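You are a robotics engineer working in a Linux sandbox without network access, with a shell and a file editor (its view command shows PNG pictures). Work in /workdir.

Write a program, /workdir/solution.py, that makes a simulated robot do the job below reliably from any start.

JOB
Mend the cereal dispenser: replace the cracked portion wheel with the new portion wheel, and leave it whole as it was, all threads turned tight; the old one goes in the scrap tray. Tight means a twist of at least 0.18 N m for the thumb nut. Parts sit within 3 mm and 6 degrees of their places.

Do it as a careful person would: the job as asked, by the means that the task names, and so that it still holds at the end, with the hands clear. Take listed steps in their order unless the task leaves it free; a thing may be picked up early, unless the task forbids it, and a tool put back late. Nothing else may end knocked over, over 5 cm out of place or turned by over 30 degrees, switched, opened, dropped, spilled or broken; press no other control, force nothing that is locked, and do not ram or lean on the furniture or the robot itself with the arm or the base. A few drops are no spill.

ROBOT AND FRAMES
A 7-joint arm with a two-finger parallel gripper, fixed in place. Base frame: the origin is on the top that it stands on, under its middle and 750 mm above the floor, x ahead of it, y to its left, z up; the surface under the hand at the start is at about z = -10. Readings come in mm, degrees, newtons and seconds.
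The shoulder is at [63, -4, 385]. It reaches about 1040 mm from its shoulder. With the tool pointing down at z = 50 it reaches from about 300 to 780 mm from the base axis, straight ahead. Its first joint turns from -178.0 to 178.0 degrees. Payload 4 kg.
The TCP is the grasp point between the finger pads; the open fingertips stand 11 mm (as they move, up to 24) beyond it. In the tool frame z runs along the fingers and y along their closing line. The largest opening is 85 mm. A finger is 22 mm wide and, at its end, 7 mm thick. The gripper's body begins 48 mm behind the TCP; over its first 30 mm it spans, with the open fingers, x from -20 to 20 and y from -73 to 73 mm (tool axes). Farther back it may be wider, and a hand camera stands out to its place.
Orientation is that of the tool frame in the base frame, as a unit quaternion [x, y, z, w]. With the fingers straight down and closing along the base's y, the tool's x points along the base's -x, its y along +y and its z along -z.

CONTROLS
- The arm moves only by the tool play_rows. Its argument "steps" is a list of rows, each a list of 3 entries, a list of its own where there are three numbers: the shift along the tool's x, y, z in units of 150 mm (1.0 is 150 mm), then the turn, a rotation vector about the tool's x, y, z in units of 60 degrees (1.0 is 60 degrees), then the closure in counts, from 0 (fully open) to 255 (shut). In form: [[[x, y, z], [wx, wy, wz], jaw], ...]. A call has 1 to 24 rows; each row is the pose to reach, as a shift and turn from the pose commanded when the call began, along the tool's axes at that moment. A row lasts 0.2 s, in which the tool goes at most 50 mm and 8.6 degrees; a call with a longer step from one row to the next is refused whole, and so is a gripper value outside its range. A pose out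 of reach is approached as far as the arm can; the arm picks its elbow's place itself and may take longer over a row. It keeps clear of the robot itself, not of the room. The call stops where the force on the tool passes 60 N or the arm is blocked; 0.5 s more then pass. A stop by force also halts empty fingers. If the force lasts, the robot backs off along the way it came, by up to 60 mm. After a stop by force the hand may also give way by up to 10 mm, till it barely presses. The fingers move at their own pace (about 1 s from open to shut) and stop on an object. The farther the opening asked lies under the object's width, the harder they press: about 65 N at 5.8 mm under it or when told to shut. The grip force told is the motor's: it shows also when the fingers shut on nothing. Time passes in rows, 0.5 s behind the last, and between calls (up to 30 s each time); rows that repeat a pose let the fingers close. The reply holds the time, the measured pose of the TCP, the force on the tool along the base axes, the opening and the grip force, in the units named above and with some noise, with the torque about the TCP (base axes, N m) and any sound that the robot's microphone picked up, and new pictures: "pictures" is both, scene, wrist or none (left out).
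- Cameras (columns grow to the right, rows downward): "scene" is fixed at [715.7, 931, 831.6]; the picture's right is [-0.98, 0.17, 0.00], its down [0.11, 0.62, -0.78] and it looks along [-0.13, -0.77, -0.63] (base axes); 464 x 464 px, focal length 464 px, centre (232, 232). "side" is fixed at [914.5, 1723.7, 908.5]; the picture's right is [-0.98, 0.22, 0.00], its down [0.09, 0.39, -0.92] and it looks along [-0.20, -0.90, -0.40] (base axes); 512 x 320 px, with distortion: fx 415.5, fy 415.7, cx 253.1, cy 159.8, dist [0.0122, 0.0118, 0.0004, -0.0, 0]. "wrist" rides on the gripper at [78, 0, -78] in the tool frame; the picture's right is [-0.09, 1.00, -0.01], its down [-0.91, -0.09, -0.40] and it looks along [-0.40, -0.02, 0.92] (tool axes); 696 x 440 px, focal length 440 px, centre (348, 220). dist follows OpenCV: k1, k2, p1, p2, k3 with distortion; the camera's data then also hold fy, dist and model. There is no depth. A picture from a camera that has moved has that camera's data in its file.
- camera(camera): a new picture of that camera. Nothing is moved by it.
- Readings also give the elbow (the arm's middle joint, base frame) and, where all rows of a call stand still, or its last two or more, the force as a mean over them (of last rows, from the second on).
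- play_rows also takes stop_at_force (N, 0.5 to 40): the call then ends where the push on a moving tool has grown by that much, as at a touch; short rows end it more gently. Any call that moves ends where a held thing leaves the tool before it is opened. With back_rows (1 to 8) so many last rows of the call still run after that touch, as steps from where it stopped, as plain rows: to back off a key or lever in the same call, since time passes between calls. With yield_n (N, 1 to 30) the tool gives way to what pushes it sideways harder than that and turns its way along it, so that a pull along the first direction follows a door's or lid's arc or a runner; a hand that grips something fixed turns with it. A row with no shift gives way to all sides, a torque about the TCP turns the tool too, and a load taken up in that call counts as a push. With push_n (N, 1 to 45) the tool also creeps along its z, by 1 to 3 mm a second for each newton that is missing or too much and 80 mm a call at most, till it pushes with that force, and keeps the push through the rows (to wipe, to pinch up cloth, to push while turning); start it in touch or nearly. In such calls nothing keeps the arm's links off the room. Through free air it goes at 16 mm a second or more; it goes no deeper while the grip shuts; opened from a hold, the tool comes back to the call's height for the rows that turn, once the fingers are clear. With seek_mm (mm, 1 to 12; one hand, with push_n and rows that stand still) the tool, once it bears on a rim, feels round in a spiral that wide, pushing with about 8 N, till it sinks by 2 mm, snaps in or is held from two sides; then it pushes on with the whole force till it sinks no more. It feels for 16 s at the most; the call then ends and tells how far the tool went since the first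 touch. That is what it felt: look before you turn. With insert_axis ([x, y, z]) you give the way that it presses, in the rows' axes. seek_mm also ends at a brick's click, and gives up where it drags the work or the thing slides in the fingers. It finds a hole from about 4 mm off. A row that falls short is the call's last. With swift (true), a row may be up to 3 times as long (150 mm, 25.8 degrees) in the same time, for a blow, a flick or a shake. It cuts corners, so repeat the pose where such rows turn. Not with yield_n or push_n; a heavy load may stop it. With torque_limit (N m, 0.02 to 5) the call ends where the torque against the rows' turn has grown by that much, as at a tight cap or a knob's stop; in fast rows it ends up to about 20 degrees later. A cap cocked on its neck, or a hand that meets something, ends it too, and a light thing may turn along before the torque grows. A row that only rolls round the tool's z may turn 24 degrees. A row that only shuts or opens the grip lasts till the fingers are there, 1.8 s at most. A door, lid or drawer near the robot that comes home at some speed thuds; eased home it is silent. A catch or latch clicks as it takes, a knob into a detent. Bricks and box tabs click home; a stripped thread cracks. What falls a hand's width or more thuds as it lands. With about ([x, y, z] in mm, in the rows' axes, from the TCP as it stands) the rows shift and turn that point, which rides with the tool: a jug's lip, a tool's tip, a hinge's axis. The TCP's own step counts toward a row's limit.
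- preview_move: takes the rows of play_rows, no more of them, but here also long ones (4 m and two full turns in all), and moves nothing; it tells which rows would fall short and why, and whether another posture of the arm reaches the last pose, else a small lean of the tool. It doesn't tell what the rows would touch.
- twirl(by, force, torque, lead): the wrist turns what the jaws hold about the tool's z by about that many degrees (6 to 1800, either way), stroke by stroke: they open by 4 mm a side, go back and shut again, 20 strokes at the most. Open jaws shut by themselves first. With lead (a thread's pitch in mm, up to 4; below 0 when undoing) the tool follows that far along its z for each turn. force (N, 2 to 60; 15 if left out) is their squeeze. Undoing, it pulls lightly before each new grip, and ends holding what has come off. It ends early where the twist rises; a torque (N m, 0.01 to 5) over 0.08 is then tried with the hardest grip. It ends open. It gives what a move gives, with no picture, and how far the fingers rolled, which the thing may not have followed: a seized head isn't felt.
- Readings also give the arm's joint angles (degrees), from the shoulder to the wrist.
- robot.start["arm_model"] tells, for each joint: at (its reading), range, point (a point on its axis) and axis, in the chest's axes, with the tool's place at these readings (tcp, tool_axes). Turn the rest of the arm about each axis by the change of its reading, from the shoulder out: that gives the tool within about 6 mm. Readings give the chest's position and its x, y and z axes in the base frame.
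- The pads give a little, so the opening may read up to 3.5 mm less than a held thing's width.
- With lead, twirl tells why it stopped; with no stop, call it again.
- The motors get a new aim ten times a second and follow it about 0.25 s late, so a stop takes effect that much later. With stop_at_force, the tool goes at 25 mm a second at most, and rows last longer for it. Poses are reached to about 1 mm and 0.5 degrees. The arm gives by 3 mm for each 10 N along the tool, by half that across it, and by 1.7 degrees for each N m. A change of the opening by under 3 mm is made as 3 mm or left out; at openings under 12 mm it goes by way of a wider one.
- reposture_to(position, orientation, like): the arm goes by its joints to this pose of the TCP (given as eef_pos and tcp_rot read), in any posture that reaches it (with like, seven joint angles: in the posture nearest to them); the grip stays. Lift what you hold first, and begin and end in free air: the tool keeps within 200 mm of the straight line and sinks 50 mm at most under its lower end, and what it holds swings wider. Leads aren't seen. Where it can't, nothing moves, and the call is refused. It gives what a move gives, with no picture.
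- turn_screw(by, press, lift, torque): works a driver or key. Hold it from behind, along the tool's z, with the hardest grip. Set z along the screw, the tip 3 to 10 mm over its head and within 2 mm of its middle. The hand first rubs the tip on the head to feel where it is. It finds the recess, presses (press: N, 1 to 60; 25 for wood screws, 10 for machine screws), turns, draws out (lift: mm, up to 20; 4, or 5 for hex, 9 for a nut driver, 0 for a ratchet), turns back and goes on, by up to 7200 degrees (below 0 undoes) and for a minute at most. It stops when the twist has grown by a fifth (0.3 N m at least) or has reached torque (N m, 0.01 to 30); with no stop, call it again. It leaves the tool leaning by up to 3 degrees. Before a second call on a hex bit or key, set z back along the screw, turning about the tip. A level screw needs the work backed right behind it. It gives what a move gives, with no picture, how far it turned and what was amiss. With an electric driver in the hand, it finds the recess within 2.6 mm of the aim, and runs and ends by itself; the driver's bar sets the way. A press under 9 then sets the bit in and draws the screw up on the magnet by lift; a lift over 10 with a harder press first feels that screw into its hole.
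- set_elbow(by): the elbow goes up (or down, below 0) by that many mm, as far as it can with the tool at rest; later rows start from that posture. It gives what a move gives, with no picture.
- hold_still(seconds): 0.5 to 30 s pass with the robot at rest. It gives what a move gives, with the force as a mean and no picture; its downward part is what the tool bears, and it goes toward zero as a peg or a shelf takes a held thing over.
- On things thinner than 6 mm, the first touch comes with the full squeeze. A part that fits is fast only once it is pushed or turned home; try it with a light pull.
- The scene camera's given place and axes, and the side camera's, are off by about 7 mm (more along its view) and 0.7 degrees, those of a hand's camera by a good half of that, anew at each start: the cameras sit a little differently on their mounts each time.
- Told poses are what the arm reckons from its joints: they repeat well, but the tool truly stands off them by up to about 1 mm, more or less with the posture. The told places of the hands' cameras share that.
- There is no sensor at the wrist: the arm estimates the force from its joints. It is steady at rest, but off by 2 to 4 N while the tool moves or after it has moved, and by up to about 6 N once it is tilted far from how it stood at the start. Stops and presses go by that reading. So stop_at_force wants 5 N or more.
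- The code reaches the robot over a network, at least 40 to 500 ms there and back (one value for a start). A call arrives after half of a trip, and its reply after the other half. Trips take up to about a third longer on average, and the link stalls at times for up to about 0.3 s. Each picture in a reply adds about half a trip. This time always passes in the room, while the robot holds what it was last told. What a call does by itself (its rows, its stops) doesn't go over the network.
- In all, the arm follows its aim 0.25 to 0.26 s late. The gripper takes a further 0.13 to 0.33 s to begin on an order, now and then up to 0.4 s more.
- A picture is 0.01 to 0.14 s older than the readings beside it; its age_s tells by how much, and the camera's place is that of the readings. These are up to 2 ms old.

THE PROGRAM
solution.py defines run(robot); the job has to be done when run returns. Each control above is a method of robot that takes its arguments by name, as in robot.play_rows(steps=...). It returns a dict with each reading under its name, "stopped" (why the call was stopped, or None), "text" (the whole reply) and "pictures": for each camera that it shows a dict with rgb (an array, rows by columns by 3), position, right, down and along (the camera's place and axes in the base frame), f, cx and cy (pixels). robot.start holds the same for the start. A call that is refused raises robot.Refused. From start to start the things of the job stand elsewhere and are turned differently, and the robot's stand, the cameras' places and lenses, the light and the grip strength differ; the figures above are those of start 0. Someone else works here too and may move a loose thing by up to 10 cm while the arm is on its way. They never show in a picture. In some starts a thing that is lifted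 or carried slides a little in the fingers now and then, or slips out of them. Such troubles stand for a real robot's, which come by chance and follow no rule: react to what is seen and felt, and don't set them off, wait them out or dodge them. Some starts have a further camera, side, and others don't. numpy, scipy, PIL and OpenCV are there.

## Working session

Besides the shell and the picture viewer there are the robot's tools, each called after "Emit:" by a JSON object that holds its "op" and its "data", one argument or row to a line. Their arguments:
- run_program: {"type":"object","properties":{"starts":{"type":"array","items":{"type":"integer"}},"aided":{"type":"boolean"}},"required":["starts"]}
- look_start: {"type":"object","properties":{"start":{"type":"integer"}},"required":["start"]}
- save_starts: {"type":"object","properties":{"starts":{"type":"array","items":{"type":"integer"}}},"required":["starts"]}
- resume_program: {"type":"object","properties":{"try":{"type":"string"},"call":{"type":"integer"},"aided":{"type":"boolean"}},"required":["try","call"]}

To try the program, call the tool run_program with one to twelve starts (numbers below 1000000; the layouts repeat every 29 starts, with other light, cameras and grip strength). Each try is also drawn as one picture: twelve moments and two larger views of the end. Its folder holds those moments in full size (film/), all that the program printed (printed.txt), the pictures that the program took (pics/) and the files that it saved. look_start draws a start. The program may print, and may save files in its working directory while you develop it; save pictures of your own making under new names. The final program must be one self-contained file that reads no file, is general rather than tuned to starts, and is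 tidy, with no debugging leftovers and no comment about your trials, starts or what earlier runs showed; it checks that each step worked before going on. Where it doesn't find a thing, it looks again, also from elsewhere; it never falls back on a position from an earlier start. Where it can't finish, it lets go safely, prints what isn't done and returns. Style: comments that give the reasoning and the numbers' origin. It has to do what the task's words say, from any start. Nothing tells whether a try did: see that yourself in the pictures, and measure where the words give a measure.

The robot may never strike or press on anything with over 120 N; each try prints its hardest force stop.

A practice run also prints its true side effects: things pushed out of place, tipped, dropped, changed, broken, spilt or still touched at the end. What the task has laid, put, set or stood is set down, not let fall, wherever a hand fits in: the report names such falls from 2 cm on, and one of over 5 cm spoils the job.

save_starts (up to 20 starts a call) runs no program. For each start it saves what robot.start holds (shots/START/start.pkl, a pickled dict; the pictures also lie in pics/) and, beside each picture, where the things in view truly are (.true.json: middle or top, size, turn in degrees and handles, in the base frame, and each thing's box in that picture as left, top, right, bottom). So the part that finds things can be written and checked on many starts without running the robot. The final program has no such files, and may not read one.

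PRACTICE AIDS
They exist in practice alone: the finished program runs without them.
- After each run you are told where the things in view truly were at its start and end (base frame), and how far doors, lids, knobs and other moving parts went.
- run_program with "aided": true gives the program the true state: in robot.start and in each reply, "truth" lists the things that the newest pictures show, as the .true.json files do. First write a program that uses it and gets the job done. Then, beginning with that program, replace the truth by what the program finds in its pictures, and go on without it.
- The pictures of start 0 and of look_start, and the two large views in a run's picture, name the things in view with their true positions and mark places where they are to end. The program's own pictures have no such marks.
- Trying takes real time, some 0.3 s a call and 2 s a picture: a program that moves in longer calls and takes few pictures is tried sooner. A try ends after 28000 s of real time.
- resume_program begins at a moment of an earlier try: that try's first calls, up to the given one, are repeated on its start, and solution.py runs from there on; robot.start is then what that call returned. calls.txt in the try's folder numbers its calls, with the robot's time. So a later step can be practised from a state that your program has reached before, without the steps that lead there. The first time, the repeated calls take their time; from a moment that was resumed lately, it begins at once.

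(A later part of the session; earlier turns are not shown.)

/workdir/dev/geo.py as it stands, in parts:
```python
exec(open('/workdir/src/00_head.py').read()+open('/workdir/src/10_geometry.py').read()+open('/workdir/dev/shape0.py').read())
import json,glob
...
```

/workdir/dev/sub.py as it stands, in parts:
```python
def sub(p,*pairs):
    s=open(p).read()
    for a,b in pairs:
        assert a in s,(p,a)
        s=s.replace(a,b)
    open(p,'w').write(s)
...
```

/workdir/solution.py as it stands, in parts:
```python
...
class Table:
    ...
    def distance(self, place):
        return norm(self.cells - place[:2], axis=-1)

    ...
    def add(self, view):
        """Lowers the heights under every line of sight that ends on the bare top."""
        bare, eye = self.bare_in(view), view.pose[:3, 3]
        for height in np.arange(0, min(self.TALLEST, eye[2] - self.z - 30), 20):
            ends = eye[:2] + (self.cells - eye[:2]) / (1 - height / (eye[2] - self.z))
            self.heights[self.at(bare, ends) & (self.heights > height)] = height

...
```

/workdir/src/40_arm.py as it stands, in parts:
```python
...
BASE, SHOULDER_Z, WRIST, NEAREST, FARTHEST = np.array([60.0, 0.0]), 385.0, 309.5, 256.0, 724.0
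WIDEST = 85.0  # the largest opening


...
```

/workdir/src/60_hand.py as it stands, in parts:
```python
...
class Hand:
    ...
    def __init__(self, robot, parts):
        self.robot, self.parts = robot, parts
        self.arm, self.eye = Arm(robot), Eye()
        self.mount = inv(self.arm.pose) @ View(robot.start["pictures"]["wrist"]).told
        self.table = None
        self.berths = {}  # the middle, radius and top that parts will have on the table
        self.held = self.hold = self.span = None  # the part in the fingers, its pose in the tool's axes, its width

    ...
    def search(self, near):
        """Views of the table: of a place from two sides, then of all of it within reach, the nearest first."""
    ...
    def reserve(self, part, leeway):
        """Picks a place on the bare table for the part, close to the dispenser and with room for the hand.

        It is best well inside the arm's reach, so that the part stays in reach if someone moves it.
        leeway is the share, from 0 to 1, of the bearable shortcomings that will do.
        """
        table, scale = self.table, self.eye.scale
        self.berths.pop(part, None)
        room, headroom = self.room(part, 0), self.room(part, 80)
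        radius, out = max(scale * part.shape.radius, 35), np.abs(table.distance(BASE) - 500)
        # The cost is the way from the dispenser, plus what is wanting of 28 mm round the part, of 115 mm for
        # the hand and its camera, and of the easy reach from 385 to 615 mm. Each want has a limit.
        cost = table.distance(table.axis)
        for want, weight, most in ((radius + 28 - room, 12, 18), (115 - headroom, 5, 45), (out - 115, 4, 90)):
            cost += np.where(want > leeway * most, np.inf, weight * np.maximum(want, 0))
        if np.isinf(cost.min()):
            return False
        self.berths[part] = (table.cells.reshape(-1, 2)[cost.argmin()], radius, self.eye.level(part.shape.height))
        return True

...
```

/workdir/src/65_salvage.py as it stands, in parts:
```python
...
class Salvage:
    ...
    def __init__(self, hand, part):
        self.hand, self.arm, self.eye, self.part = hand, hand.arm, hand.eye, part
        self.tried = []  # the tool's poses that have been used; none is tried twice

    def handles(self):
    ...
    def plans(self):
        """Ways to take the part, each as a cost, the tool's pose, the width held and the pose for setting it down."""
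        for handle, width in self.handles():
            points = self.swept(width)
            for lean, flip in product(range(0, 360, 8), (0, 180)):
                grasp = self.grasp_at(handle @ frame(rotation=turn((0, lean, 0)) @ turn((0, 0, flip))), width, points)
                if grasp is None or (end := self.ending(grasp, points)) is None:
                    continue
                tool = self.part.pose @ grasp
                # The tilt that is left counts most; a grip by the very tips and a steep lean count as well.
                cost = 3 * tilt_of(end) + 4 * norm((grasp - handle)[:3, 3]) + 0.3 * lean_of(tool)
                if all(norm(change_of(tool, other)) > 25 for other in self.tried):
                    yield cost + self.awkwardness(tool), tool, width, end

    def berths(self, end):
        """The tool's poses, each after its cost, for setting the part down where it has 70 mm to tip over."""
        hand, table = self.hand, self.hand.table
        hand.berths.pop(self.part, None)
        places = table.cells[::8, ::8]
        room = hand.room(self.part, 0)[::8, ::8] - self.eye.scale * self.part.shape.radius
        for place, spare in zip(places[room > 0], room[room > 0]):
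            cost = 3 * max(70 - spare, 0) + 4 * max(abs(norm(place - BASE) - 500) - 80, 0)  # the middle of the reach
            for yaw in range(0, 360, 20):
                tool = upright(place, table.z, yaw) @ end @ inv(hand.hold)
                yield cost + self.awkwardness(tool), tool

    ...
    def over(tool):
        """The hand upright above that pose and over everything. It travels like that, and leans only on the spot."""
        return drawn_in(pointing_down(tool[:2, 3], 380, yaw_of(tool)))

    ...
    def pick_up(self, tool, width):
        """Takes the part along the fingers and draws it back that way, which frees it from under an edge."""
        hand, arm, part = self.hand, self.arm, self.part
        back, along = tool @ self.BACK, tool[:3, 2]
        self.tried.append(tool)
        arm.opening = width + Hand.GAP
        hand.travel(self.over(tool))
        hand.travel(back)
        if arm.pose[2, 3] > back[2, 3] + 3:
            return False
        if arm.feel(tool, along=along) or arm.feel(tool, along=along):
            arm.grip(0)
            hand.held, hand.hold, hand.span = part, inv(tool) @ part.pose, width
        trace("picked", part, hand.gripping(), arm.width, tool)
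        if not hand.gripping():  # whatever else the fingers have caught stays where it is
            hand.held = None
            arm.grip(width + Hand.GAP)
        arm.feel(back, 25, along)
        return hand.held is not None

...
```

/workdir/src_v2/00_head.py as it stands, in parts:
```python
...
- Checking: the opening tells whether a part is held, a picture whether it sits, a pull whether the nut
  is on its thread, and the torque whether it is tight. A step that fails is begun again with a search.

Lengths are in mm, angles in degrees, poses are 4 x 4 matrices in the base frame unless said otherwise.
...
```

```bash
cd /workdir && python3 dev/tl.py 046_start27 225 268 | cut -c1-190 | grep -v "PIC [0-9]*_ *$" | tail -32; python3 dev/tl.py 046_start7 268 288 | cut -c1-190 | grep -v "PIC [0-9]*_ *$" | tail -24
```

```text
236 t539 4 stop_a=7.0 715.2 429.1 55.9 tw40 w 27.0 g0 F0 -2 3 Tz 0.11 row 3: the force on the tool  cracked port 723 384 foot -26 y-171 t146 scrap 695 360 foot 0 y7 tNone scrap tray 695 360 
    236 picked cracked wheel False 27 (719.4 424.4 42.9 y73.3 t154.1)
237 t540 1 715.2 429.2 55.7 tw40 w 27.0 g0 F1 -2 3 Tz 0.12 
238 t542 11 stop_a=25 693.6 429.2 95.9 tw39 w 26.2 g0 F0 -2 0 Tz 0.06  cracked port 720 381 foot -26 y-170 t146 scrap 692 356 foot 0 y9 tNone scrap tray 692 356 foot -2 y9 t0
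239 t545 12 603.4 367.2 380.4 tw39 w 26.2 g0 F-0 -0 -0 Tz 0.07  cross divide 868 387 foot 2 y-17 t0
240 t549 12 564.9 467.0 299.9 tw78 w 84.7 g0 F0 1 1 Tz -0.05  cross divide 883 435 foot 2 y-17 t0
242 t554 21 681.3 296.3 299.4 tw-46 w 84.7 g0 F-1 -1 1 Tz 0.05 
243 t556 8 701.5 247.4 301.1 tw-79 w 84.7 g0 F0 1 -1 Tz 0.06 
245 t566 9 698.2 325.3 175.9 tw-107 w 84.7 g0 F-1 0 1 Tz -0.02 
247 t570 20 663.7 371.7 216.6 tw-1 w 84.7 g0 F-1 0 2 Tz 0.09 
249 t575 20 660.9 388.6 176.5 tw108 w 84.7 g0 F0 1 1 Tz 0.13 
    250 make_out cracked wheel 259 (713.1 393.5 50.2 y61.7 t146.6)
    250 found cracked wheel (713.1 393.5 50.2 y61.7 t146.6)
    251 plan cracked wheel (742.2 399.9 58.8 y30.6 t126.6) 3.85 (-9.3 -16.0 57.7 y-38.0 t104.0)
252 t594 20 625.7 332.0 379.7 tw-0 w 25.5 g0 F0 1 1 Tz -0.03  cross divide 868 387 foot 2 y-17 t0
253 t598 13 697.8 419.6 150.7 tw-3 w 25.5 g0 F-1 -2 0 Tz 0.25  cross divide 883 435 foot 2 y-17 t0
254 t601 13 stop_a=7.0 698.6 418.6 94.3 tw-3 w 25.5 g0 F1 -2 -0 Tz 0.14 
255 t604 14 stop_a=7.0 742.4 399.8 59.0 tw0 w 25.5 g0 F2 -1 1 Tz 0.15 
256 t605 1 742.3 399.9 58.9 tw0 w 3.4 g39 F3 -1 1 Tz 0.15 
    256 picked cracked wheel True 3.4 (742.2 399.9 58.8 y30.6 t126.6)
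257 t609 14 stop_a=25 698.1 419.1 94.7 tw-3 w 3.4 g40 F0 0 0 Tz -0.02  cracked port 675 400 foot 10 y-170 t147 scrap 689 364 foot 0 y9 tNone scrap tray 689 364 foot -2 y9 t0
258 t612 15 609.0 360.6 380.7 tw-3 w 3.4 g40 F-0 0 -0 Tz 0.15  cracked port 574 339 foot 324 y-149 t148 cross divide 868 387 foot 2 y-17 t0
260 t617 13 596.6 77.5 380.5 tw72 w 3.4 g39 F-2 0 -1 Tz 0.02  cracked port 590 37 foot 324 y-100 t148
261 t620 12 594.5 77.1 85.4 tw72 w 3.4 g40 F-0 1 -1 Tz -0.14  cracked port 588 43 foot 52 y-99 t104
262 t624 14 stop_a=7.0 595.1 77.7 26.1 tw72 w 3.4 g40 F-1 1 -1 Tz 0.24  cracked port 589 44 foot -8 y-99 t104
    262 tipped cracked wheel (593.4 67.9 55.5 y161.8 t104.2) (594.9 77.9 25.7 y80.0 t136.0)
263 t625 1 595.1 77.7 26.0 tw72 w 4.2 g18 F-1 2 -1 Tz 0.25 
264 t626 1 595.1 77.6 26.0 tw72 w 6.8 g0 F-1 2 -1 Tz 0.23  cracked port 807 -252 foot -720 y-3 t97
265 t627 1 595.1 77.6 25.9 tw72 w 25.8 g0 F-1 2 -1 Tz 0.25  cracked port 1212 -388 foot -742 y-80 t0
266 t631 14 stop_a=25 602.7 118.6 69.0 tw68 w 25.8 g0 F0 0 -1 Tz 0.02  cross divide 883 435 foot 2 y-17 t0
267 t634 13 601.5 119.0 380.6 tw68 w 25.8 g0 F0 1 -0 Tz -0.11 
268 t637 9 540.4 254.6 299.7 tw74 w 84.7 g0 F-1 1 -1 Tz 0.15  cross divide 868 387 foot 2 y-17 t0
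046_start7 [ 1.01 -5.88]
269 t660 20 440.9 575.1 163.7 tw-108 w 85.3 g0 F2 0 0 Tz 0.01 
    270 make_out cracked wheel 272 (434.4 590.6 48.0 y102.2 t141.8)
    270 found cracked wheel (434.4 590.6 48.0 y102.2 t141.8)
    271 plan cracked wheel (405.5 558.4 74.9 y32.3 t157.6) 4.04 (-8.7 -15.0 46.6 y-13.9 t60.0)
272 t678 16 405.8 557.7 380.0 tw-26 w 25.9 g0 F1 1 -1 Tz -0.03 
273 t682 11 404.7 535.3 142.0 tw-25 w 25.9 g0 F0 -0 0 Tz 0.07  cross divide 815 631 foot -1 y-6 t0
274 t683 3 stop_a=7.0 405.7 536.1 130.7 tw-25 w 25.9 g0 F0 1 1 Tz 0.03 
275 t686 14 stop_a=7.0 404.9 557.7 74.2 tw-26 w 25.9 g0 F1 1 0 Tz 0.12  cross divide 821 683 foot -1 y-6 t0
276 t688 1 405.6 558.3 74.8 tw-26 w 4.0 g87 F0 1 0 Tz 0.15 
    276 picked cracked wheel True 4 (405.5 558.4 74.9 y32.3 t157.6)
277 t692 14 stop_a=25 404.7 534.9 130.5 tw-25 w 4.0 g88 F1 0 -1 Tz 0.08  cracked port 418 564 foot 32 y102 t142 cross divide 815 631 foot -1 y-6 t0
278 t695 11 403.9 533.4 379.7 tw-25 w 4.0 g87 F2 1 -1 Tz 0.03  cracked port 417 542 foot 256 y101 t132
280 t701 20 349.4 42.4 382.3 tw132 w 4.0 g87 F1 1 0 Tz -0.09  cracked port 338 52 foot 258 y-151 t132
281 t704 15 332.9 39.0 259.4 tw132 w 4.0 g88 F2 1 -1 Tz -0.27  cracked port 350 25 foot 135 y-133 t95
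    281 trouble the arm did not arrive: out of reach
282 t706 21 stop_a=7.0 334.0 39.8 247.2 tw132 w 4.0 g88 F1 1 -2 Tz 0.01  cracked port 350 26 foot 123 y-133 t95
283 t707 1 334.0 39.7 247.1 tw132 w 4.0 g32 F1 1 -2 Tz 0.0 
284 t709 1 333.9 39.7 247.0 tw132 w 6.5 g0 F1 1 -1 Tz 0.0  cracked port 422 19 foot -23 y-141 t159
285 t710 1 333.9 39.7 247.0 tw132 w 26.3 g0 F1 1 -1 Tz -0.01  cracked port 428 31 foot -39 y-147 t144
286 t713 12 stop_a=25 333.7 40.0 296.9 tw132 w 26.3 g0 F2 0 -1 Tz -0.14 
287 t718 13 308.5 151.1 313.3 tw67 w 85.3 g0 F1 0 -1 Tz 0.15 
```

```bash
cd /workdir && python3 - <<'E'
import sys; sys.path.insert(0,'dev')
from sub import *
sub('src/65_salvage.py',('''        places = table.cells[::8, ::8]
        room = hand.room(self.part, 0)[::8, ::8] - self.eye.scale * self.part.shape.radius
        for place, spare in zip(places[room > 0], room[room > 0]):
            cost = 3 * max(70 - spare, 0) + 4 * max(abs(norm(place - BASE) - 500) - 80, 0)  # the middle of the reach
''','''        places, out = table.cells[::8, ::8], np.abs(table.distance(BASE)[::8, ::8] - MID_REACH)
        room = hand.room(self.part, 0)[::8, ::8] - self.eye.scale * self.part.shape.radius
        costs = 3 * np.maximum(70 - room, 0) + 4 * np.maximum(out - 80, 0)
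        usable = (room > 0) & (out < 160)  # nearer to the base a leaning hand would fold the elbow to its limit
        for place, cost in zip(places[usable], costs[usable]):
'''))
sub('src/60_hand.py',("np.abs(table.distance(BASE) - 500)","np.abs(table.distance(BASE) - MID_REACH)"))
sub('src/40_arm.py',('''WIDEST = 85.0  # the largest opening
''','''MID_REACH = 500.0  # from BASE; on the table the upright hand reaches from 240 to 720
WIDEST = 85.0  # the largest opening
'''))
sub('src/00_head.py',('''  is on its thread, and the torque whether it is tight. A step that fails is begun again with a search.
''','''  is on its thread, and the torque whether it is tight. A step that fails is begun again.
- Mishaps: a part that has slipped out of the fingers is searched for, and stood upright if it has fallen over.
'''))
E
./build.sh "$(cat dev/bench.py; echo "BENCH=[('stirrer','flip'),('stirrer','disp'),('cracked wheel','tray'),('thumb nut','flip'),('baffle plate','disp')]")"; python3 -m pyflakes solution.py 2>/dev/null | head
```

```text
built
```

Emit:
{"op": "run_program", "data": {
  "starts": [2,22,9,18,24,14],
  "aided": true
}}

```text
start 2: the program ran to its end; ended at 1385 s after 533 calls; force stops 0; side effects: none; picture: runs/047_start2/film.png
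truly, at the start (base frame, mm): portion wheel middle [289.0, 137.0, 19.0], turned -141.0 degrees; baffle plate middle [432.0, 274.0, 123.0], turned -130.0 degrees; cereal stirrer middle [418.0, 272.0, 150.0], turned -130.0 degrees; cereal hopper middle [425.0, 280.0, 173.0], turned -130.0 degrees; hopper lid middle [425.0, 280.0, 240.0], turned -130.0 degrees; thumb nut middle [425.0, 280.0, 169.0], turned -130.0 degrees; cracked portion wheel middle [425.0, 280.0, 112.0], turned -130.0 degrees; scrap top [424.0, -64.0, -4.0], turned -131.0 degrees; scrap tray middle [424.0, -64.0, 7.0], turned -131.0 degrees
truly, at the end (base frame, mm): portion wheel middle [289.0, 137.0, 19.0], turned -141.0 degrees; baffle plate middle [605.0, 103.0, 3.0], turned -110.0 degrees; cereal stirrer middle [285.0, -306.0, 3.0], turned -170.0 degrees; cereal hopper middle [261.0, 441.0, 49.0], turned -71.0 degrees; hopper lid middle [421.0, 501.0, 10.0], turned -120.0 degrees; thumb nut middle [379.0, -230.0, 1.0], turned 70.0 degrees; cracked portion wheel middle [210.0, -406.0, 19.0], turned -171.0 degrees; scrap top [436.0, -46.0, -4.0], turned -129.0 degrees; scrap tray middle [436.0, -46.0, 7.0], turned -129.0 degrees; leaflet middle [829.0, 376.0, 117.0], turned -116.0 degrees
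   [181] heard: thud
== stirrer flip True found [(194, 0)] picked [] ev [144] true 287 -312 foot -7 tilt 0
   [221] heard: thud, thud
== stirrer disp True found [(232, 179), (262, 179), (291, 179), (320, 179), (348, 0)] picked [1, 1, 1, 1] ev [145, 146, 138, 138, 139] true 285 -306 foot -7 tilt 0
== cracked wheel tray True found [(385, 144), (415, 0)] picked [1] ev [274, 286] true 210 -406 foot -7 tilt 0
   [439] heard: thud
== thumb nut flip True found [(451, 84), (480, 0)] picked [1] ev [85, 79] true 379 -230 foot -7 tilt 0
== baffle plate disp True found [(517, 0)] picked [] ev [308] true 605 103 foot -7 tilt 0
The dispenser is mended, and the cracked wheel is in the scrap tray.
real 1415 s, cpu 205, calls 533

start 22: the program ran to its end; ended at 1646 s after 662 calls; force stops 0; side effects: none; picture: runs/047_start22/film.png
truly, at the start (base frame, mm): portion wheel middle [455.0, 321.0, 20.0], turned 30.0 degrees; baffle plate middle [609.0, 412.0, 120.0], turned -127.0 degrees; cereal stirrer middle [596.0, 409.0, 146.0], turned -127.0 degrees; cereal hopper middle [602.0, 417.0, 169.0], turned -127.0 degrees; hopper lid middle [602.0, 417.0, 233.0], turned -127.0 degrees; thumb nut middle [602.0, 417.0, 164.0], turned -127.0 degrees; cracked portion wheel middle [602.0, 417.0, 110.0], turned -127.0 degrees; scrap top [455.0, 44.0, -2.0], turned -128.0 degrees
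truly, at the end (base frame, mm): portion wheel middle [455.0, 321.0, 20.0], turned 30.0 degrees; baffle plate middle [282.0, 303.0, 4.0], turned -70.0 degrees; cereal stirrer middle [553.0, 205.0, 4.0], turned 110.0 degrees; cereal hopper middle [360.0, 456.0, 49.0], turned -167.0 degrees; hopper lid middle [667.0, 60.0, 11.0], turned -167.0 degrees; thumb nut middle [395.0, 214.0, 2.0], turned -43.0 degrees; cracked portion wheel middle [597.0, -70.0, 20.0], turned -140.0 degrees; scrap top [468.0, 65.0, -2.0], turned -125.0 degrees; scrap tray middle [468.0, 65.0, 8.0], turned -125.0 degrees; cross divider middle [236.0, -85.0, 20.0], turned -139.0 degrees; cross divider middle [270.0, -124.0, 20.0], turned -139.0 degrees; toppings sign middle [130.0, -101.0, 18.0], turned -84.0 degrees; divider rest middle [270.0, -124.0, 4.0], turned -139.0 degrees
Could not take off the stirrer: the stirrer is not between the fingers.
   [207] heard: thud
== stirrer flip True found [(222, 0)] picked [] ev [146] true 564 198 foot -6 tilt 0
== stirrer disp True found [(257, 179), (289, 179), (317, 0)] picked [1, 1] ev [116, 108, 123] true 553 205 foot -6 tilt 0
   [344] heard: thud
Could not get cracked wheel: the cracked wheel is not between the fingers.
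   [413] heard: thud
   [413] t=1054 STOP stopped in row 9: the held thing left the tool; the commanded pose is now the measured one
Could not get cracked wheel: the arm did not arrive: stopped in row 9: the held thing left the tool; the commanded pose is now the measured one.
== cracked wheel tray True found [(355, 179), (383, 0), (405, 0), (428, 141), (456, 0)] picked [1, 1] ev [268, 288, 292, 141, 292, 259] true 597 -70 foot -6 tilt 0
   [499] heard: thud
Could not get thumb nut: the thumb nut is not between the fingers.
== thumb nut flip True found [(514, 178), (550, 178), (587, 86), (614, 0)] picked [1, 1, 1] ev [105, 106, 52, 76] true 395 214 foot -6 tilt 0
== baffle plate disp True found [(648, 0)] picked [] ev [267] true 282 303 foot -6 tilt 0
The dispenser is mended, and the cracked wheel is in the scrap tray.
real 1748 s, cpu 314, calls 662

start 9: the program ran to its end; ended at 1588 s after 547 calls; force stops 0; side effects: none; picture: runs/047_start9/film.png
truly, at the start (base frame, mm): portion wheel middle [328.0, 49.0, 19.0], turned 46.0 degrees; baffle plate middle [470.0, 208.0, 113.0], turned -130.0 degrees; cereal stirrer middle [458.0, 206.0, 138.0], turned -130.0 degrees; cereal hopper middle [464.0, 213.0, 159.0], turned -130.0 degrees; hopper lid middle [464.0, 213.0, 220.0], turned -130.0 degrees; thumb nut middle [464.0, 213.0, 155.0], turned -130.0 degrees; cracked portion wheel middle [464.0, 213.0, 104.0], turned -130.0 degrees; scrap top [373.0, -134.0, -1.0], turned -124.0 degrees; scrap tray middle [373.0, -134.0, 11.0], turned -124.0 degrees
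truly, at the end (base frame, mm): portion wheel middle [328.0, 49.0, 19.0], turned 46.0 degrees; baffle plate middle [629.0, 62.0, 4.0], turned -20.0 degrees; cereal stirrer middle [547.0, 413.0, 4.0], turned 111.0 degrees; cereal hopper middle [329.0, 390.0, 46.0], turned -161.0 degrees; hopper lid middle [498.0, 527.0, 11.0], turned -100.0 degrees; thumb nut middle [460.0, -281.0, 2.0], turned -150.0 degrees; cracked portion wheel middle [544.0, -171.0, 19.0], turned -40.0 degrees; scrap top [375.0, -135.0, -1.0], turned -124.0 degrees; scrap tray middle [375.0, -135.0, 11.0], turned -124.0 degrees; leaflet middle [871.0, 285.0, 121.0], turned -133.0 degrees
   [184] heard: thud
== stirrer flip True found [(199, 0)] picked [] ev [124] true 550 401 foot -5 tilt 0
   [223] heard: thud
== stirrer disp True found [(235, 0), (264, 0)] picked [1] ev [129, 146] true 547 413 foot -5 tilt 0
   [291] heard: thud
== cracked wheel tray True found [(302, 40), (340, 0)] picked [1] ev [277, 301] true 544 -171 foot -5 tilt 0
   [366] heard: thud
== thumb nut flip True found [(378, 23), (410, 0)] picked [1] ev [75, 71] true 460 -281 foot -5 tilt 0
== baffle plate disp True found [(446, 179), (467, 179), (500, 179), (531, 0)] picked [0, 1, 1] ev [231, 230, 243, 288] true 629 62 foot -5 tilt 0
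The dispenser is mended, and the cracked wheel is in the scrap tray.
real 1890 s, cpu 474, calls 547

start 18: the program ran to its end; ended at 1493 s after 539 calls; force stops 0; side effects: none; picture: runs/047_start18/film.png
truly, at the start (base frame, mm): portion wheel middle [366.0, 166.0, 20.0], turned -173.0 degrees; baffle plate middle [528.0, 312.0, 113.0], turned -128.0 degrees; cereal stirrer middle [516.0, 309.0, 137.0], turned -128.0 degrees; cereal hopper middle [522.0, 317.0, 158.0], turned -128.0 degrees; hopper lid middle [522.0, 317.0, 218.0], turned -128.0 degrees; thumb nut middle [522.0, 317.0, 154.0], turned -128.0 degrees; cracked portion wheel middle [522.0, 317.0, 104.0], turned -128.0 degrees; scrap top [486.0, 32.0, 0.0], turned -123.0 degrees; scrap tray middle [486.0, 32.0, 10.0], turned -123.0 degrees
truly, at the end (base frame, mm): portion wheel middle [366.0, 162.0, 20.0], turned -176.0 degrees; baffle plate middle [422.0, 513.0, 6.0], turned -39.0 degrees; cereal stirrer middle [680.0, 12.0, 6.0], turned -19.0 degrees; cereal hopper middle [293.0, 402.0, 47.0], turned -119.0 degrees; hopper lid middle [663.0, 145.0, 12.0], turned -148.0 degrees; thumb nut middle [606.0, -65.0, 4.0], turned 85.0 degrees; cracked portion wheel middle [430.0, -126.0, 20.0], turned -80.0 degrees; scrap top [485.0, 31.0, 0.0], turned -123.0 degrees
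   [175] heard: thud
== stirrer flip True found [(189, 26), (217, 0)] picked [1] ev [132, 141] true 669 24 foot -4 tilt 0
   [241] heard: thud
== stirrer disp True found [(252, 179), (282, 0)] picked [1] ev [128, 132] true 680 12 foot -4 tilt 0
   [309] heard: thud
== cracked wheel tray True found [(320, 179), (349, 0)] picked [1] ev [299, 309] true 430 -126 foot -4 tilt 0
   [373] heard: thud
== thumb nut flip True found [(385, 178), (417, 85), (445, 0)] picked [1, 1] ev [110, 81, 76] true 606 -65 foot -4 tilt 0
   [469] heard: thud
== baffle plate disp True found [(480, 107), (523, 0)] picked [1] ev [172, 283] true 422 513 foot -4 tilt 0
The dispenser is mended, and the cracked wheel is in the scrap tray.
real 1745 s, cpu 366, calls 539

start 24: the program ran to its end; ended at 2746 s after 821 calls; force stops 0; side effects: none; picture: runs/047_start24/film.png
truly, at the start (base frame, mm): portion wheel middle [381.0, -140.0, 19.0], turned 7.0 degrees; baffle plate middle [496.0, -260.0, 113.0], turned 168.0 degrees; cereal stirrer middle [489.0, -250.0, 138.0], turned 168.0 degrees; cereal hopper middle [498.0, -252.0, 159.0], turned 168.0 degrees; hopper lid middle [498.0, -252.0, 220.0], turned 168.0 degrees; thumb nut middle [498.0, -252.0, 155.0], turned 168.0 degrees; cracked portion wheel middle [498.0, -252.0, 104.0], turned 168.0 degrees; scrap top [78.0, -262.0, -2.0], turned 166.0 degrees
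truly, at the end (base frame, mm): portion wheel middle [381.0, -140.0, 19.0], turned 7.0 degrees; baffle plate middle [545.0, -411.0, 4.0], turned -135.0 degrees; cereal stirrer middle [381.0, -534.0, 3.0], turned -39.0 degrees; cereal hopper middle [632.0, -76.0, 46.0], turned -163.0 degrees; hopper lid middle [477.0, -75.0, 10.0], turned -162.0 degrees; thumb nut middle [261.0, -526.0, 2.0], turned 121.0 degrees; cracked portion wheel middle [84.0, -430.0, 19.0], turned 79.0 degrees; scrap top [79.0, -262.0, -2.0], turned 166.0 degrees; leaflet middle [694.0, -553.0, 118.0], turned -176.0 degrees
   [172] heard: thud
== stirrer flip True found [(184, 179), (212, 0)] picked [1] ev [137, 135] true 368 -521 foot -6 tilt 0
   [237] heard: thud
== stirrer disp True found [(255, 179), (283, 179), (312, 0)] picked [1, 1] ev [0, 145, 131, 139] true 381 -534 foot -6 tilt 0
   [404] heard: thud
== cracked wheel tray True found [(415, 141), (445, 0)] picked [1] ev [244, 257] true 84 -430 foot -6 tilt 0
   [471] heard: thud
== thumb nut flip True found [(563, 178), (591, 85), (619, 0)] picked [1, 1] ev [0, 0, 0, 0, 0, 0, 0, 0, 0, 0, 110, 87, 66] true 261 -526 foot -6 tilt 0
   [702] out of reach, approached as far as the arm can: row 11 (row 11: joint 4 at its end (1 is at the shoulder); short by 17.0 mm and 6.0 degrees)
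Could not get baffle plate: the arm did not arrive: out of reach.
   [760] out of reach, approached as far as the arm can: row 11 (row 11: joint 4 at its end (1 is at the shoulder); short by 9.0 mm and 3.0 degrees)
Could not get baffle plate: the arm did not arrive: out of reach.
   [817] out of reach, approached as far as the arm can: row 11 (row 11: joint 4 at its end (1 is at the shoulder); short by 10.0 mm and 4.0 degrees)
Could not get baffle plate: the arm did not arrive: out of reach.
CRASH SystemError: bench limit; baffle plate true 545 -411 foot -7 tilt 179
real 3467 s, cpu 1335, calls 821

start 14: the program ran to its end; ended at 1474 s after 549 calls; force stops 0; side effects: none; picture: runs/047_start14/film.png
truly, at the start (base frame, mm): portion wheel middle [311.0, 150.0, 19.0], turned 58.0 degrees; baffle plate middle [489.0, 285.0, 117.0], turned -133.0 degrees; cereal stirrer middle [477.0, 284.0, 142.0], turned -133.0 degrees; cereal hopper middle [483.0, 291.0, 164.0], turned -133.0 degrees; hopper lid middle [483.0, 291.0, 227.0], turned -133.0 degrees; thumb nut middle [483.0, 291.0, 160.0], turned -133.0 degrees; cracked portion wheel middle [483.0, 291.0, 107.0], turned -133.0 degrees; scrap top [367.0, -99.0, -2.0], turned -154.0 degrees
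truly, at the end (base frame, mm): portion wheel middle [311.0, 150.0, 19.0], turned 58.0 degrees; baffle plate middle [275.0, 340.0, 4.0], turned -90.0 degrees; cereal stirrer middle [410.0, 81.0, 4.0], turned 180.0 degrees; cereal hopper middle [406.0, 500.0, 48.0], turned -104.0 degrees; hopper lid middle [698.0, 74.0, 11.0], turned -164.0 degrees; thumb nut middle [56.0, -680.0, 5.0], turned 56.0 degrees; cracked portion wheel middle [554.0, -15.0, 19.0], turned 61.0 degrees; scrap top [365.0, -107.0, -2.0], turned -156.0 degrees
   [171] heard: thud
== stirrer flip True found [(185, 0)] picked [] ev [131] true 421 89 foot -6 tilt 0
== stirrer disp True found [(220, 179), (253, 179), (282, 0)] picked [1, 1] ev [113, 125, 133] true 410 81 foot -6 tilt 0
   [309] heard: thud
== cracked wheel tray True found [(320, 17), (348, 0)] picked [1] ev [296, 280] true 554 -15 foot -6 tilt 0
   [376] heard: thud
Could not get thumb nut: the thumb nut is nowhere to be seen.
CRASH SystemError: bench limit; thumb nut true 56 -680 foot -3 tilt 0
real 1598 s, cpu 335, calls 549
```

```bash
cd /workdir; for s in 2 22 14; do python3 dev/tl.py 047_start$s 200 360 -t | grep "plan stirrer\|tipped stirrer\|found stirrer" | cut -c1-150; echo; done; python3 dev/tl.py 047_start24 640 830 -t | grep "plan\|tipped\|found\|trouble" | cut -c1-160; python3 dev/tl.py 047_start24 695 706 | cut -c1-170
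```

```text
    232 found stirrer (515.7 383.7 13.5 y34.4 t179.1)
    233 plan stirrer (539.8 400.2 22.6 y34.4 t164.9) 4.13 (-0.7 0.0 21.5 y180.0 t176.0)
    245 tipped stirrer (231.0 -390.0 14.6 y20.1 t175.9) (258.5 -379.6 21.8 y20.0 t168.0)
    262 found stirrer (229.6 -390.1 13.4 y19.3 t179.7)
    264 plan stirrer (223.6 -422.5 23.6 y-100.7 t179.7) 4.13 (0.3 -0.6 21.5 y59.9 t176.0)
    275 tipped stirrer (70.1 -510.0 14.0 y79.9 t176.0) (96.3 -532.0 22.1 y-40.0 t176.0)
    291 found stirrer (69.2 -509.9 13.3 y-40.1 t179.7)
    292 plan stirrer (43.9 -519.1 22.5 y20.1 t140.2) 4.13 (4.6 -7.9 50.9 y22.0 t76.0)
    304 tipped stirrer (236.7 -384.1 44.0 y122.0 t76.1) (239.0 -382.5 15.3 y-140.0 t116.0)
    320 found stirrer (215.6 -430.2 13.9 y101.0 t179.8)
    321 plan stirrer (186.1 -455.8 23.2 y-139.2 t140.0) 4.13 (-4.4 -7.6 21.3 y-17.8 t68.0)
    332 tipped stirrer (236.9 -384.9 14.7 y142.2 t68.1) (254.5 -369.4 46.9 y-140.0 t108.0)
    348 found stirrer (254.8 -364.5 -7.2 y45.5 t0.0)

    222 found stirrer (422.9 -322.1 -5.7 y73.8 t0.0)
    257 found stirrer (531.4 613.6 14.1 y-85.0 t179.5)
    258 plan stirrer (554.3 629.8 23.7 y35.2 t164.1) 3.99 (0.3 0.6 20.8 y-59.9 t176.0)
    270 tipped stirrer (351.0 -388.9 14.4 y-80.0 t176.4) (372.4 -371.2 22.8 y40.0 t168.0)
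    289 found stirrer (350.4 -389.1 14.4 y159.3 t179.6)
    290 plan stirrer (379.7 -365.1 24.0 y39.6 t140.2) 3.99 (-4.2 7.3 20.6 y17.8 t68.0)
    301 tipped stirrer (315.5 -344.8 16.0 y-62.7 t67.4) (334.1 -329.8 46.5 y-140.0 t108.0)
    317 found stirrer (326.3 -334.0 -5.7 y45.0 t0.0)

    220 found stirrer (375.6 79.2 13.6 y-169.8 t179.6)
    221 plan stirrer (393.2 58.5 23.3 y-49.7 t164.1) 3.87 (0.3 0.5 20.2 y-59.9 t176.0)
    234 tipped stirrer (230.1 -390.1 15.1 y80.2 t176.2) (203.4 -399.7 22.7 y-160.0 t168.0)
    253 found stirrer (230.5 -389.6 13.7 y80.3 t179.7)
    254 plan stirrer (195.7 -402.5 23.1 y-159.6 t139.7) 3.87 (-4.1 -7.1 20.0 y-17.8 t68.0)
    264 tipped stirrer (237.3 -384.8 15.2 y142.0 t67.9) (253.7 -370.1 45.4 y-140.0 t108.0)
    282 found stirrer (253.6 -366.4 -5.4 y47.1 t0.0)

    655 found baffle plate (550.4 -416.8 13.6 y-135.0 t179.5)
    656 plan baffle plate (498.4 -364.8 26.0 y-45.1 t164.4) 14.1 (-0.0 0.4 20.2 y-0.0 t176.0)
    676 found baffle plate (550.4 -416.8 13.7 y-135.0 t179.5)
    678 plan baffle plate (489.5 -355.8 23.7 y-44.9 t147.5) 14.1 (0.0 5.1 60.8 y-0.0 t76.0)
    696 found baffle plate (550.5 -416.7 13.5 y-135.0 t179.5)
    700 plan baffle plate (486.6 -352.8 24.9 y-44.0 t107.6) 14.1 (0.0 3.1 39.8 y-0.0 t36.0)
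    702 trouble the arm did not arrive: out of reach
    716 found baffle plate (550.5 -416.8 13.9 y-135.0 t179.4)
    717 plan baffle plate (498.5 -364.8 26.1 y-45.1 t164.5) 14.1 (-0.0 0.4 20.2 y-0.0 t176.0)
    734 found baffle plate (550.5 -416.7 13.7 y-135.0 t179.4)
    736 plan baffle plate (489.5 -355.7 23.5 y-44.9 t147.5) 14.1 (0.0 5.1 60.8 y-0.0 t76.0)
    754 found baffle plate (550.5 -416.9 13.9 y-135.0 t179.6)
    758 plan baffle plate (486.5 -352.9 25.3 y-44.7 t107.6) 14.1 (0.0 3.1 39.8 y-0.0 t36.0)
    760 trouble the arm did not arrive: out of reach
    774 found baffle plate (550.6 -416.7 13.6 y-135.0 t179.4)
    775 plan baffle plate (498.6 -364.6 25.8 y-45.1 t164.6) 14.1 (-0.0 0.4 20.2 y-0.0 t176.0)
    792 found baffle plate (550.4 -416.7 13.7 y-135.0 t179.5)
    794 plan baffle plate (489.5 -355.7 23.7 y-44.8 t147.6) 14.1 (0.0 5.1 60.8 y-0.0 t76.0)
    812 found baffle plate (550.4 -416.9 13.6 y-135.0 t179.5)
    815 plan baffle plate (486.5 -352.8 24.8 y-44.4 t107.5) 14.1 (0.0 3.1 39.8 y-0.0 t36.0)
    817 trouble the arm did not arrive: out of reach
047_start24 [ 0.94 -6.12]
695 t2042 20 529.8 -411.1 252.5 tw-109 w 84.8 g0 F-1 0 0 Tz 0.0 
696 PIC 761_ 
    696 make_out baffle plate 261 (550.5 -416.7 13.5 y-135.0 t179.5)
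    696 found baffle plate (550.5 -416.7 13.5 y-135.0 t179.5)
    700 plan baffle plate (486.6 -352.8 24.9 y-44.0 t107.6) 14.1 (0.0 3.1 39.8 y-0.0 t36.0)
701 t2078 19 486.7 -352.5 380.7 tw-4 w 35.9 g0 F-1 -1 0 Tz 0.02 
702 t2082 15 454.6 -319.1 231.7 tw-6 w 35.9 g0 F-0 2 1 Tz 0.01 
    702 trouble the arm did not arrive: out of reach
703 t2086 12 stop_a=25 454.2 -319.0 281.9 tw-6 w 35.9 g0 F-0 2 1 Tz -0.02 
704 t2087 3 453.8 -319.3 400.1 tw-6 w 85.3 g0 F1 1 1 Tz 0.07 
705 t2093 0 positi=[np.float64(453.79999999999995), np.float64(-319.3000000000001), np.float64(430.0)] like=[-39.03575015228116, 20, 0, 80, 0, 80, -5.59827796792419] orie
706 t2097 16 462.5 -479.9 309.0 tw-80 w 85.3 g0 F0 -0 0 Tz 0.01 
```

```bash
cd /workdir && python3 dev/tl.py 047_start2 240 252 | cut -c1-190; python3 dev/tl.py 047_start2 272 282 | cut -c1-190;  python3 dev/tl.py 047_start14 374 380 | cut -c1-190
```

```text
047_start2 [ 1.03 -7.28]
240 t585 11 525.1 389.8 379.6 tw-6 w 4.0 g82 F1 -1 -1 Tz -0.04  cereal stirr 506 377 foot 346 y34 t165
242 t591 21 431.3 -288.8 378.2 tw61 w 4.0 g82 F1 -0 -1 Tz -0.09  cereal stirr 410 -298 foot 344 y23 t165
243 t594 9 259.3 -379.8 379.6 tw83 w 4.0 g81 F1 0 -0 Tz -0.14  cereal stirr 237 -388 foot 345 y20 t165
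244 t597 12 258.8 -379.3 81.8 tw82 w 4.0 g81 F0 -2 -0 Tz -0.01  cereal stirr 240 -386 foot 49 y20 t176
245 t600 14 stop_a=7.0 258.9 -379.8 22.0 tw82 w 4.0 g82 F0 -1 1 Tz -0.13  cereal stirr 240 -387 foot -10 y20 t176
    245 tipped stirrer (231.0 -390.0 14.6 y20.1 t175.9) (258.5 -379.6 21.8 y20.0 t168.0)
246 t602 1 259.0 -380.2 22.1 tw82 w 4.0 g30 F-0 -1 0 Tz 0.01  cereal stirr 240 -387 foot -10 y20 t177
247 t604 1 259.0 -380.2 22.0 tw82 w 6.8 g0 F-0 -1 0 Tz 0.0  cereal stirr 240 -387 foot -7 y19 t180
248 t606 1 259.0 -380.2 22.1 tw82 w 25.6 g0 F-0 -1 0 Tz 0.01 
249 t609 14 stop_a=25 246.2 -383.9 80.2 tw84 w 25.6 g0 F1 -1 -1 Tz 0.05 
250 t612 12 246.6 -383.5 380.4 tw84 w 25.6 g0 F0 -0 -1 Tz 0.01 
251 t616 8 332.9 -371.6 318.2 tw80 w 85.1 g0 F-1 1 1 Tz 0.01 
252 PIC 297_ 
047_start2 [ 1.03 -7.28]
273 t682 13 96.4 -532.1 380.0 tw46 w 4.0 g81 F0 0 1 Tz -0.06  cereal stirr 72 -500 foot 349 y80 t180
274 t686 12 97.7 -532.1 82.0 tw46 w 4.0 g81 F-1 -1 1 Tz 0.05  cereal stirr 72 -499 foot 50 y80 t176 leaflet -95 -828 foot -7 y-130 t0
275 t689 14 stop_a=7.0 95.9 -531.6 21.8 tw46 w 4.0 g81 F0 -1 1 Tz 0.0  cereal stirr 71 -499 foot -10 y80 t176
    275 tipped stirrer (70.1 -510.0 14.0 y79.9 t176.0) (96.3 -532.0 22.1 y-40.0 t176.0)
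276 t691 1 96.1 -532.6 23.1 tw46 w 4.0 g31 F0 -1 0 Tz -0.01  cereal stirr 71 -500 foot -9 y80 t176
277 t692 1 96.1 -532.5 22.9 tw46 w 6.5 g0 F0 -1 0 Tz -0.02 
278 t694 1 96.1 -532.5 22.9 tw46 w 26.5 g0 F0 -1 0 Tz -0.02 
279 t697 14 stop_a=25 98.7 -535.2 82.7 tw46 w 26.5 g0 F-0 -1 -2 Tz -0.13 
280 t701 12 100.0 -535.2 379.8 tw45 w 26.5 g0 F-1 -0 0 Tz 0.04 
281 t704 11 184.4 -557.3 318.7 tw82 w 85.1 g0 F1 0 0 Tz -0.05 
282 PIC 330_ 
047_start14 [ 0.97 -5.81]
374 t926 3 125.5 -465.3 394.4 tw-90 w 30.8 g55 F-1 1 1 Tz -0.14  thumb nut 126 -465 foot 369 y-14 t0
375 t930 16 125.3 -464.6 445.1 tw89 w 30.8 g55 F1 -1 0 Tz -0.06  thumb nut 108 -467 foot 429 y-126 t112
376 t932 1 125.0 -464.5 444.6 tw89 w 84.8 g0 F-1 -1 1 Tz -0.02  thumb nut 53 -680 foot -3 y56 t0
377 t936 16 125.3 -465.4 394.9 tw-90 w 84.8 g0 F-2 -2 0 Tz -0.08 
378 t938 9 -9.0 -497.9 293.7 tw-74 w 84.8 g0 F-1 -1 1 Tz 0.1  leaflet -94 -788 foot -6 y-134 t0
379 PIC 433_ 
380 t943 21 209.2 -458.2 294.4 tw42 w 84.8 g0 F-2 -1 1 Tz -0.11  cross divide 86 -146 foot -1 y-144 t0
```

```bash
cd /workdir && python3 dev/tl.py 047_start24 656 664 | cut -c1-190; python3 dev/tl.py 047_start24 678 685 | cut -c1-190; python3 dev/tl.py 047_start9 446 476 | grep -v "PIC\|make_out" | cut -c1-170
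```

```text
047_start24 [ 0.94 -6.12]
    656 plan baffle plate (498.4 -364.8 26.0 y-45.1 t164.4) 14.1 (-0.0 0.4 20.2 y-0.0 t176.0)
657 t1860 19 498.1 -365.2 380.2 tw-5 w 36.5 g0 F-0 -1 1 Tz 0.01 
658 t1863 9 511.0 -375.7 237.6 tw-5 w 36.5 g0 F0 -1 0 Tz 0.02 
659 t1868 21 stop_a=7.0 509.4 -375.9 144.8 tw-5 w 36.5 g0 F0 -2 1 Tz 0.01 
660 t1871 14 stop_a=7.0 509.1 -378.3 85.3 tw-5 w 35.9 g0 F-1 -4 2 Tz -0.12 
661 t1873 14 stop_a=7.0 509.2 -378.3 79.8 tw-5 w 35.9 g0 F-1 -3 -1 Tz -0.11 row 3: the force on the tool 
662 t1874 13 stop_a=7.0 510.6 -378.5 79.9 tw-5 w 35.9 g0 F0 -4 -0 Tz -0.1 row 3: the force on the tool 
    662 picked baffle plate False 35.9 (498.4 -364.8 26.0 y-45.1 t164.4)
663 t1875 1 510.5 -378.6 79.9 tw-5 w 35.9 g0 F0 -3 -1 Tz -0.09 
664 t1876 1 stop_a=25 509.8 -378.0 83.4 tw-5 w 35.9 g0 F2 -7 -1 Tz -0.15 
047_start24 [ 0.94 -6.12]
    678 plan baffle plate (489.5 -355.8 23.7 y-44.9 t147.5) 14.1 (0.0 5.1 60.8 y-0.0 t76.0)
679 t1970 19 489.1 -357.0 379.9 tw-5 w 36.5 g0 F-1 0 2 Tz 0.07 
680 t1974 10 467.4 -333.1 169.7 tw-6 w 36.5 g0 F0 1 1 Tz 0.07 
681 t1977 21 stop_a=7.0 467.5 -332.0 132.2 tw-6 w 36.5 g0 F-0 1 2 Tz 0.15 row 11: the force on the tool
682 t1978 13 stop_a=7.0 467.2 -333.1 132.0 tw-5 w 36.5 g0 F-1 1 2 Tz 0.19 row 2: the force on the tool 
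683 t1981 6 466.7 -333.9 399.6 tw-5 w 36.5 g0 F-0 1 1 Tz 0.02 
684 t1984 6 466.6 -333.1 430.8 tw-5 w 36.5 g0 F0 -1 0 Tz 0.05 
685 t1986 7 466.8 -333.3 379.6 tw-5 w 36.5 g0 F-0 0 1 Tz 0.08 
047_start9 [ 0.94 -5.23]
    446 found baffle plate (330.9 256.7 14.4 y-118.0 t179.7)
    447 plan baffle plate (266.3 291.2 27.7 y152.0 t163.7) 14.1 (-0.0 -0.4 20.1 y-0.0 t176.0)
448 t1198 14 265.4 291.5 380.2 tw97 w 36.0 g0 F-0 -0 0 Tz -0.12 
449 t1201 11 281.8 282.0 128.0 tw100 w 36.0 g0 F-1 -2 1 Tz 0.01 
450 t1204 10 stop_a=7.0 280.9 284.0 86.1 tw100 w 36.0 g0 F-0 -1 2 Tz 0.0 
451 t1206 14 stop_a=7.0 279.0 284.5 74.1 tw100 w 36.0 g0 F-0 -1 -0 Tz -0.12 row 5: the force on the tool 
452 t1207 11 stop_a=7.0 279.0 284.3 74.2 tw100 w 36.0 g0 F0 -2 2 Tz -0.23 row 3: the force on the tool 
    452 picked baffle plate False 36 (266.3 291.2 27.7 y152.0 t163.7)
453 t1208 1 277.9 284.4 74.3 tw99 w 36.0 g0 F2 -0 1 Tz -0.19 
454 t1210 3 stop_a=25 280.6 283.8 85.4 tw100 w 36.0 g0 F-1 -1 -1 Tz -0.21 
455 t1213 12 280.3 283.7 379.6 tw100 w 36.0 g0 F-1 -2 1 Tz -0.05 
456 t1217 8 254.4 362.3 299.3 tw72 w 85.3 g0 F-1 -2 1 Tz -0.04 
458 t1223 21 388.8 200.6 300.9 tw-41 w 85.3 g0 F-1 -0 2 Tz -0.11 
459 t1225 8 407.4 151.9 299.3 tw-70 w 85.3 g0 F-1 0 1 Tz -0.14 
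461 t1261 21 341.4 285.1 158.7 tw43 w 85.3 g0 F-2 -2 2 Tz 0.11 
462 t1262 2 340.3 285.0 148.7 tw43 w 85.3 g0 F-0 -1 3 Tz 0.12 
464 t1266 11 316.7 282.9 128.4 tw86 w 85.3 g0 F0 -1 2 Tz 0.06 
466 t1270 11 301.1 264.8 128.4 tw131 w 85.3 g0 F-0 -1 3 Tz -0.05 
    467 found baffle plate (330.8 256.8 14.4 y-118.0 t179.7)
    471 plan baffle plate (257.7 295.7 24.3 y152.0 t156.3) 14.1 (-0.0 -0.4 24.9 y-0.0 t176.0)
472 t1305 11 258.0 295.6 380.1 tw96 w 36.0 g0 F-0 -1 2 Tz -0.19 
473 t1307 9 236.6 306.1 256.4 tw92 w 36.0 g0 F-1 -0 3 Tz 0.06 
474 t1312 21 stop_a=7.0 236.6 307.2 163.2 tw92 w 36.0 g0 F-2 -0 3 Tz 0.12 
475 t1317 19 stop_a=7.0 236.1 306.6 79.4 tw92 w 36.0 g0 F-0 -1 1 Tz 0.15 
476 t1321 14 stop_a=7.0 257.9 296.0 24.7 tw96 w 36.0 g0 F-1 0 3 Tz 0.01  cereal hoppe 329 387 foot -5 y-160 t0
```

```bash
cd /workdir && python3 - <<'E'
import sys; sys.path.insert(0,'dev')
from sub import *
sub('src/65_salvage.py',('''        self.tried = []  # the tool's poses that have been used; none is tried twice
''',''),("for other in self.tried):","for other in self.hand.tried):"),("        self.tried.append(tool)","        hand.tried.append(tool)"))
sub('src/60_hand.py',('''        self.held = self.hold = self.span = None''','''        self.tried = []  # the tool's poses that have been used on fallen parts; none is tried twice
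        self.held = self.hold = self.span = None'''))
E
./final.sh; python3 - <<'E'
import ast,re
src=open('/workdir/solution.py').read(); t=ast.parse(src)
names=set()
for n in ast.walk(t):
    if isinstance(n,(ast.FunctionDef,ast.ClassDef)): names.add(n.name)
    elif isinstance(n,ast.alias): names.add(n.asname or n.name)
    elif isinstance(n,ast.Name) and isinstance(n.ctx,ast.Store): names.add(n.id)
    elif isinstance(n,ast.Attribute) and isinstance(n.ctx,ast.Store): names.add(n.attr)
print('used once:',[n for n in names if len(re.findall(r'\b%s\b'%n,src))<2])
for f in ast.walk(t):
    if isinstance(f,ast.FunctionDef):
        st={n.id for n in ast.walk(f) if isinstance(n,ast.Name) and isinstance(n.ctx,ast.Store)}|{a.arg for a in f.args.args}
        ld={n.id for n in ast.walk(f) if isinstance(n,ast.Name) and isinstance(n.ctx,ast.Load)}
        u=st-ld-{'_','self'}
        if u: print(f.name,u)
E
wc -l solution.py; cat src/30_view.py
```

```text
final built
used once: []
1830 solution.py


# ---------------------------------------------------------------- seeing

class View:
    """A picture together with the camera that took it."""

    def __init__(self, picture):
        axes = np.column_stack([picture["right"], picture["down"], picture["along"]])
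        self.told = self.pose = frame(picture["position"], Rotation.from_matrix(axes).as_matrix())
        self.rgb = np.float32(picture["rgb"])
        self.focal = np.array([picture["f"], picture.get("fy", picture["f"])])
        self.centre = np.array([picture["cx"], picture["cy"]]) - 0.5  # counted from a pixel's middle
        self.bend = picture.get("dist", (0, 0))[:2]  # the further terms stay under a pixel
        self.open = np.ones(self.rgb.shape[:2], np.float32)
        self.channels = {}

    def channel(self, colour):
        """The picture in one of the colour measures, smoothed by about a pixel against the grain."""
        if colour not in self.channels:
            self.channels[colour] = cv2.GaussianBlur(colour(self.rgb), (0, 0), 0.9)
        return self.channels[colour]

    def pixels(self, points, pose=None):
        seen = carried(inv(self.pose if pose is None else pose), points)
        flat = seen[..., :2] / np.maximum(seen[..., 2:], 1e-3)
        spread = np.minimum((flat ** 2).sum(-1, keepdims=True), 1.5)
        return flat * (1 + self.bend[0] * spread + self.bend[1] * spread ** 2) * self.focal + self.centre

    def hide_fingers(self, tool, width):
        """Marks the pixels that the fingers cover: a pad 22 by 7 mm, and the wider link behind it."""
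        cover = np.zeros(self.open.shape, np.uint8)
        tip = finger_tip(width)
        for side in (-1, 1):
            corners = np.array([(x, side * (width / 2 + y), tip + z) for x in (-12, 12)
                                for y, z in ((-0.8, 1.5), (9, 1.5), (20, -14), (24, -60), (-0.8, -60))])
            paint(cover, [cv2.convexHull(np.float32(self.pixels(carried(tool, corners))))[:, 0]])
        self.open = np.float32(1 - cover)

    def level(self, image, cells, z):
        """The image as it lies on the level z, at an array of x, y cells."""
        return sample(image, self.pixels(raised(cells, z)))


def sample(image, pixels):
    """The image's values at a two-dimensional array of pixels; 0 outside it."""
    pixels = np.float32(np.clip(pixels, -9, 9999))
    return cv2.remap(image, pixels[..., 0], pixels[..., 1], cv2.INTER_LINEAR)


def dispenser_guesses(views):
    """Likely places of the dispenser in pictures from afar, the likeliest first.

    From the side it is a dark lid over an orange band over a white cup on a dark base.
    """
    places = grid((300, 0), 850, 10)  # of these, the ones within the arm's reach are tried
    places = places[(np.abs(norm(places - BASE, axis=-1) - 520) < 300) & (unit(places - BASE)[..., 0] > -0.25)]
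    total = np.zeros(len(places))
    for view in views:
        rgb = cv2.GaussianBlur(view.rgb, (0, 0), 0.8) / np.median(view.rgb.reshape(-1, 3), axis=0)  # without its cast
        offset = view.pose[:2, 3] - places
        facing = np.degrees(np.arctan2(offset[:, 1], offset[:, 0]))[:, None]
        front, all_round = facing + np.linspace(-70, 70, 9), facing + np.arange(0, 360, 30)
        best = np.zeros(len(places))
        for scale in (0.88, 0.92, 0.96, 1.0, 1.04):  # covers the sizes and the table's height
            def ring(radius, z, angles):
                return view.level(rgb, places[:, None] + scale * radius * toward(angles), scale * z)
            band, cup = ring(63, 122, front), ring(64, 103, front)
            lid, base = ring(48, 234, all_round), ring(76, 88, front)
            bright = np.maximum(white(cup), 0.05)
            # Each sign is scaled to be about 1 where the colours are as they should be.
            signs = (red(band) / (band.max(-1) + 0.1) / 0.4, (bright - base.max(-1)) / (bright + 0.2) / 0.5,
                     (1 - lid.max(-1)) / 0.5, 1 - np.ptp(lid, axis=-1) / 0.3, 1 - red(cup) / bright)
            best = np.maximum(best, np.prod([np.clip(sign, 0, 1).mean(1) for sign in signs], axis=0))
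        total += best
    guesses = []
    while len(guesses) < 4 and total.max() > 0:
        guesses.append(places[total.argmax()])
        total[norm(places - guesses[-1], axis=1) < 120] = 0  # the dispenser's width
    return guesses
```

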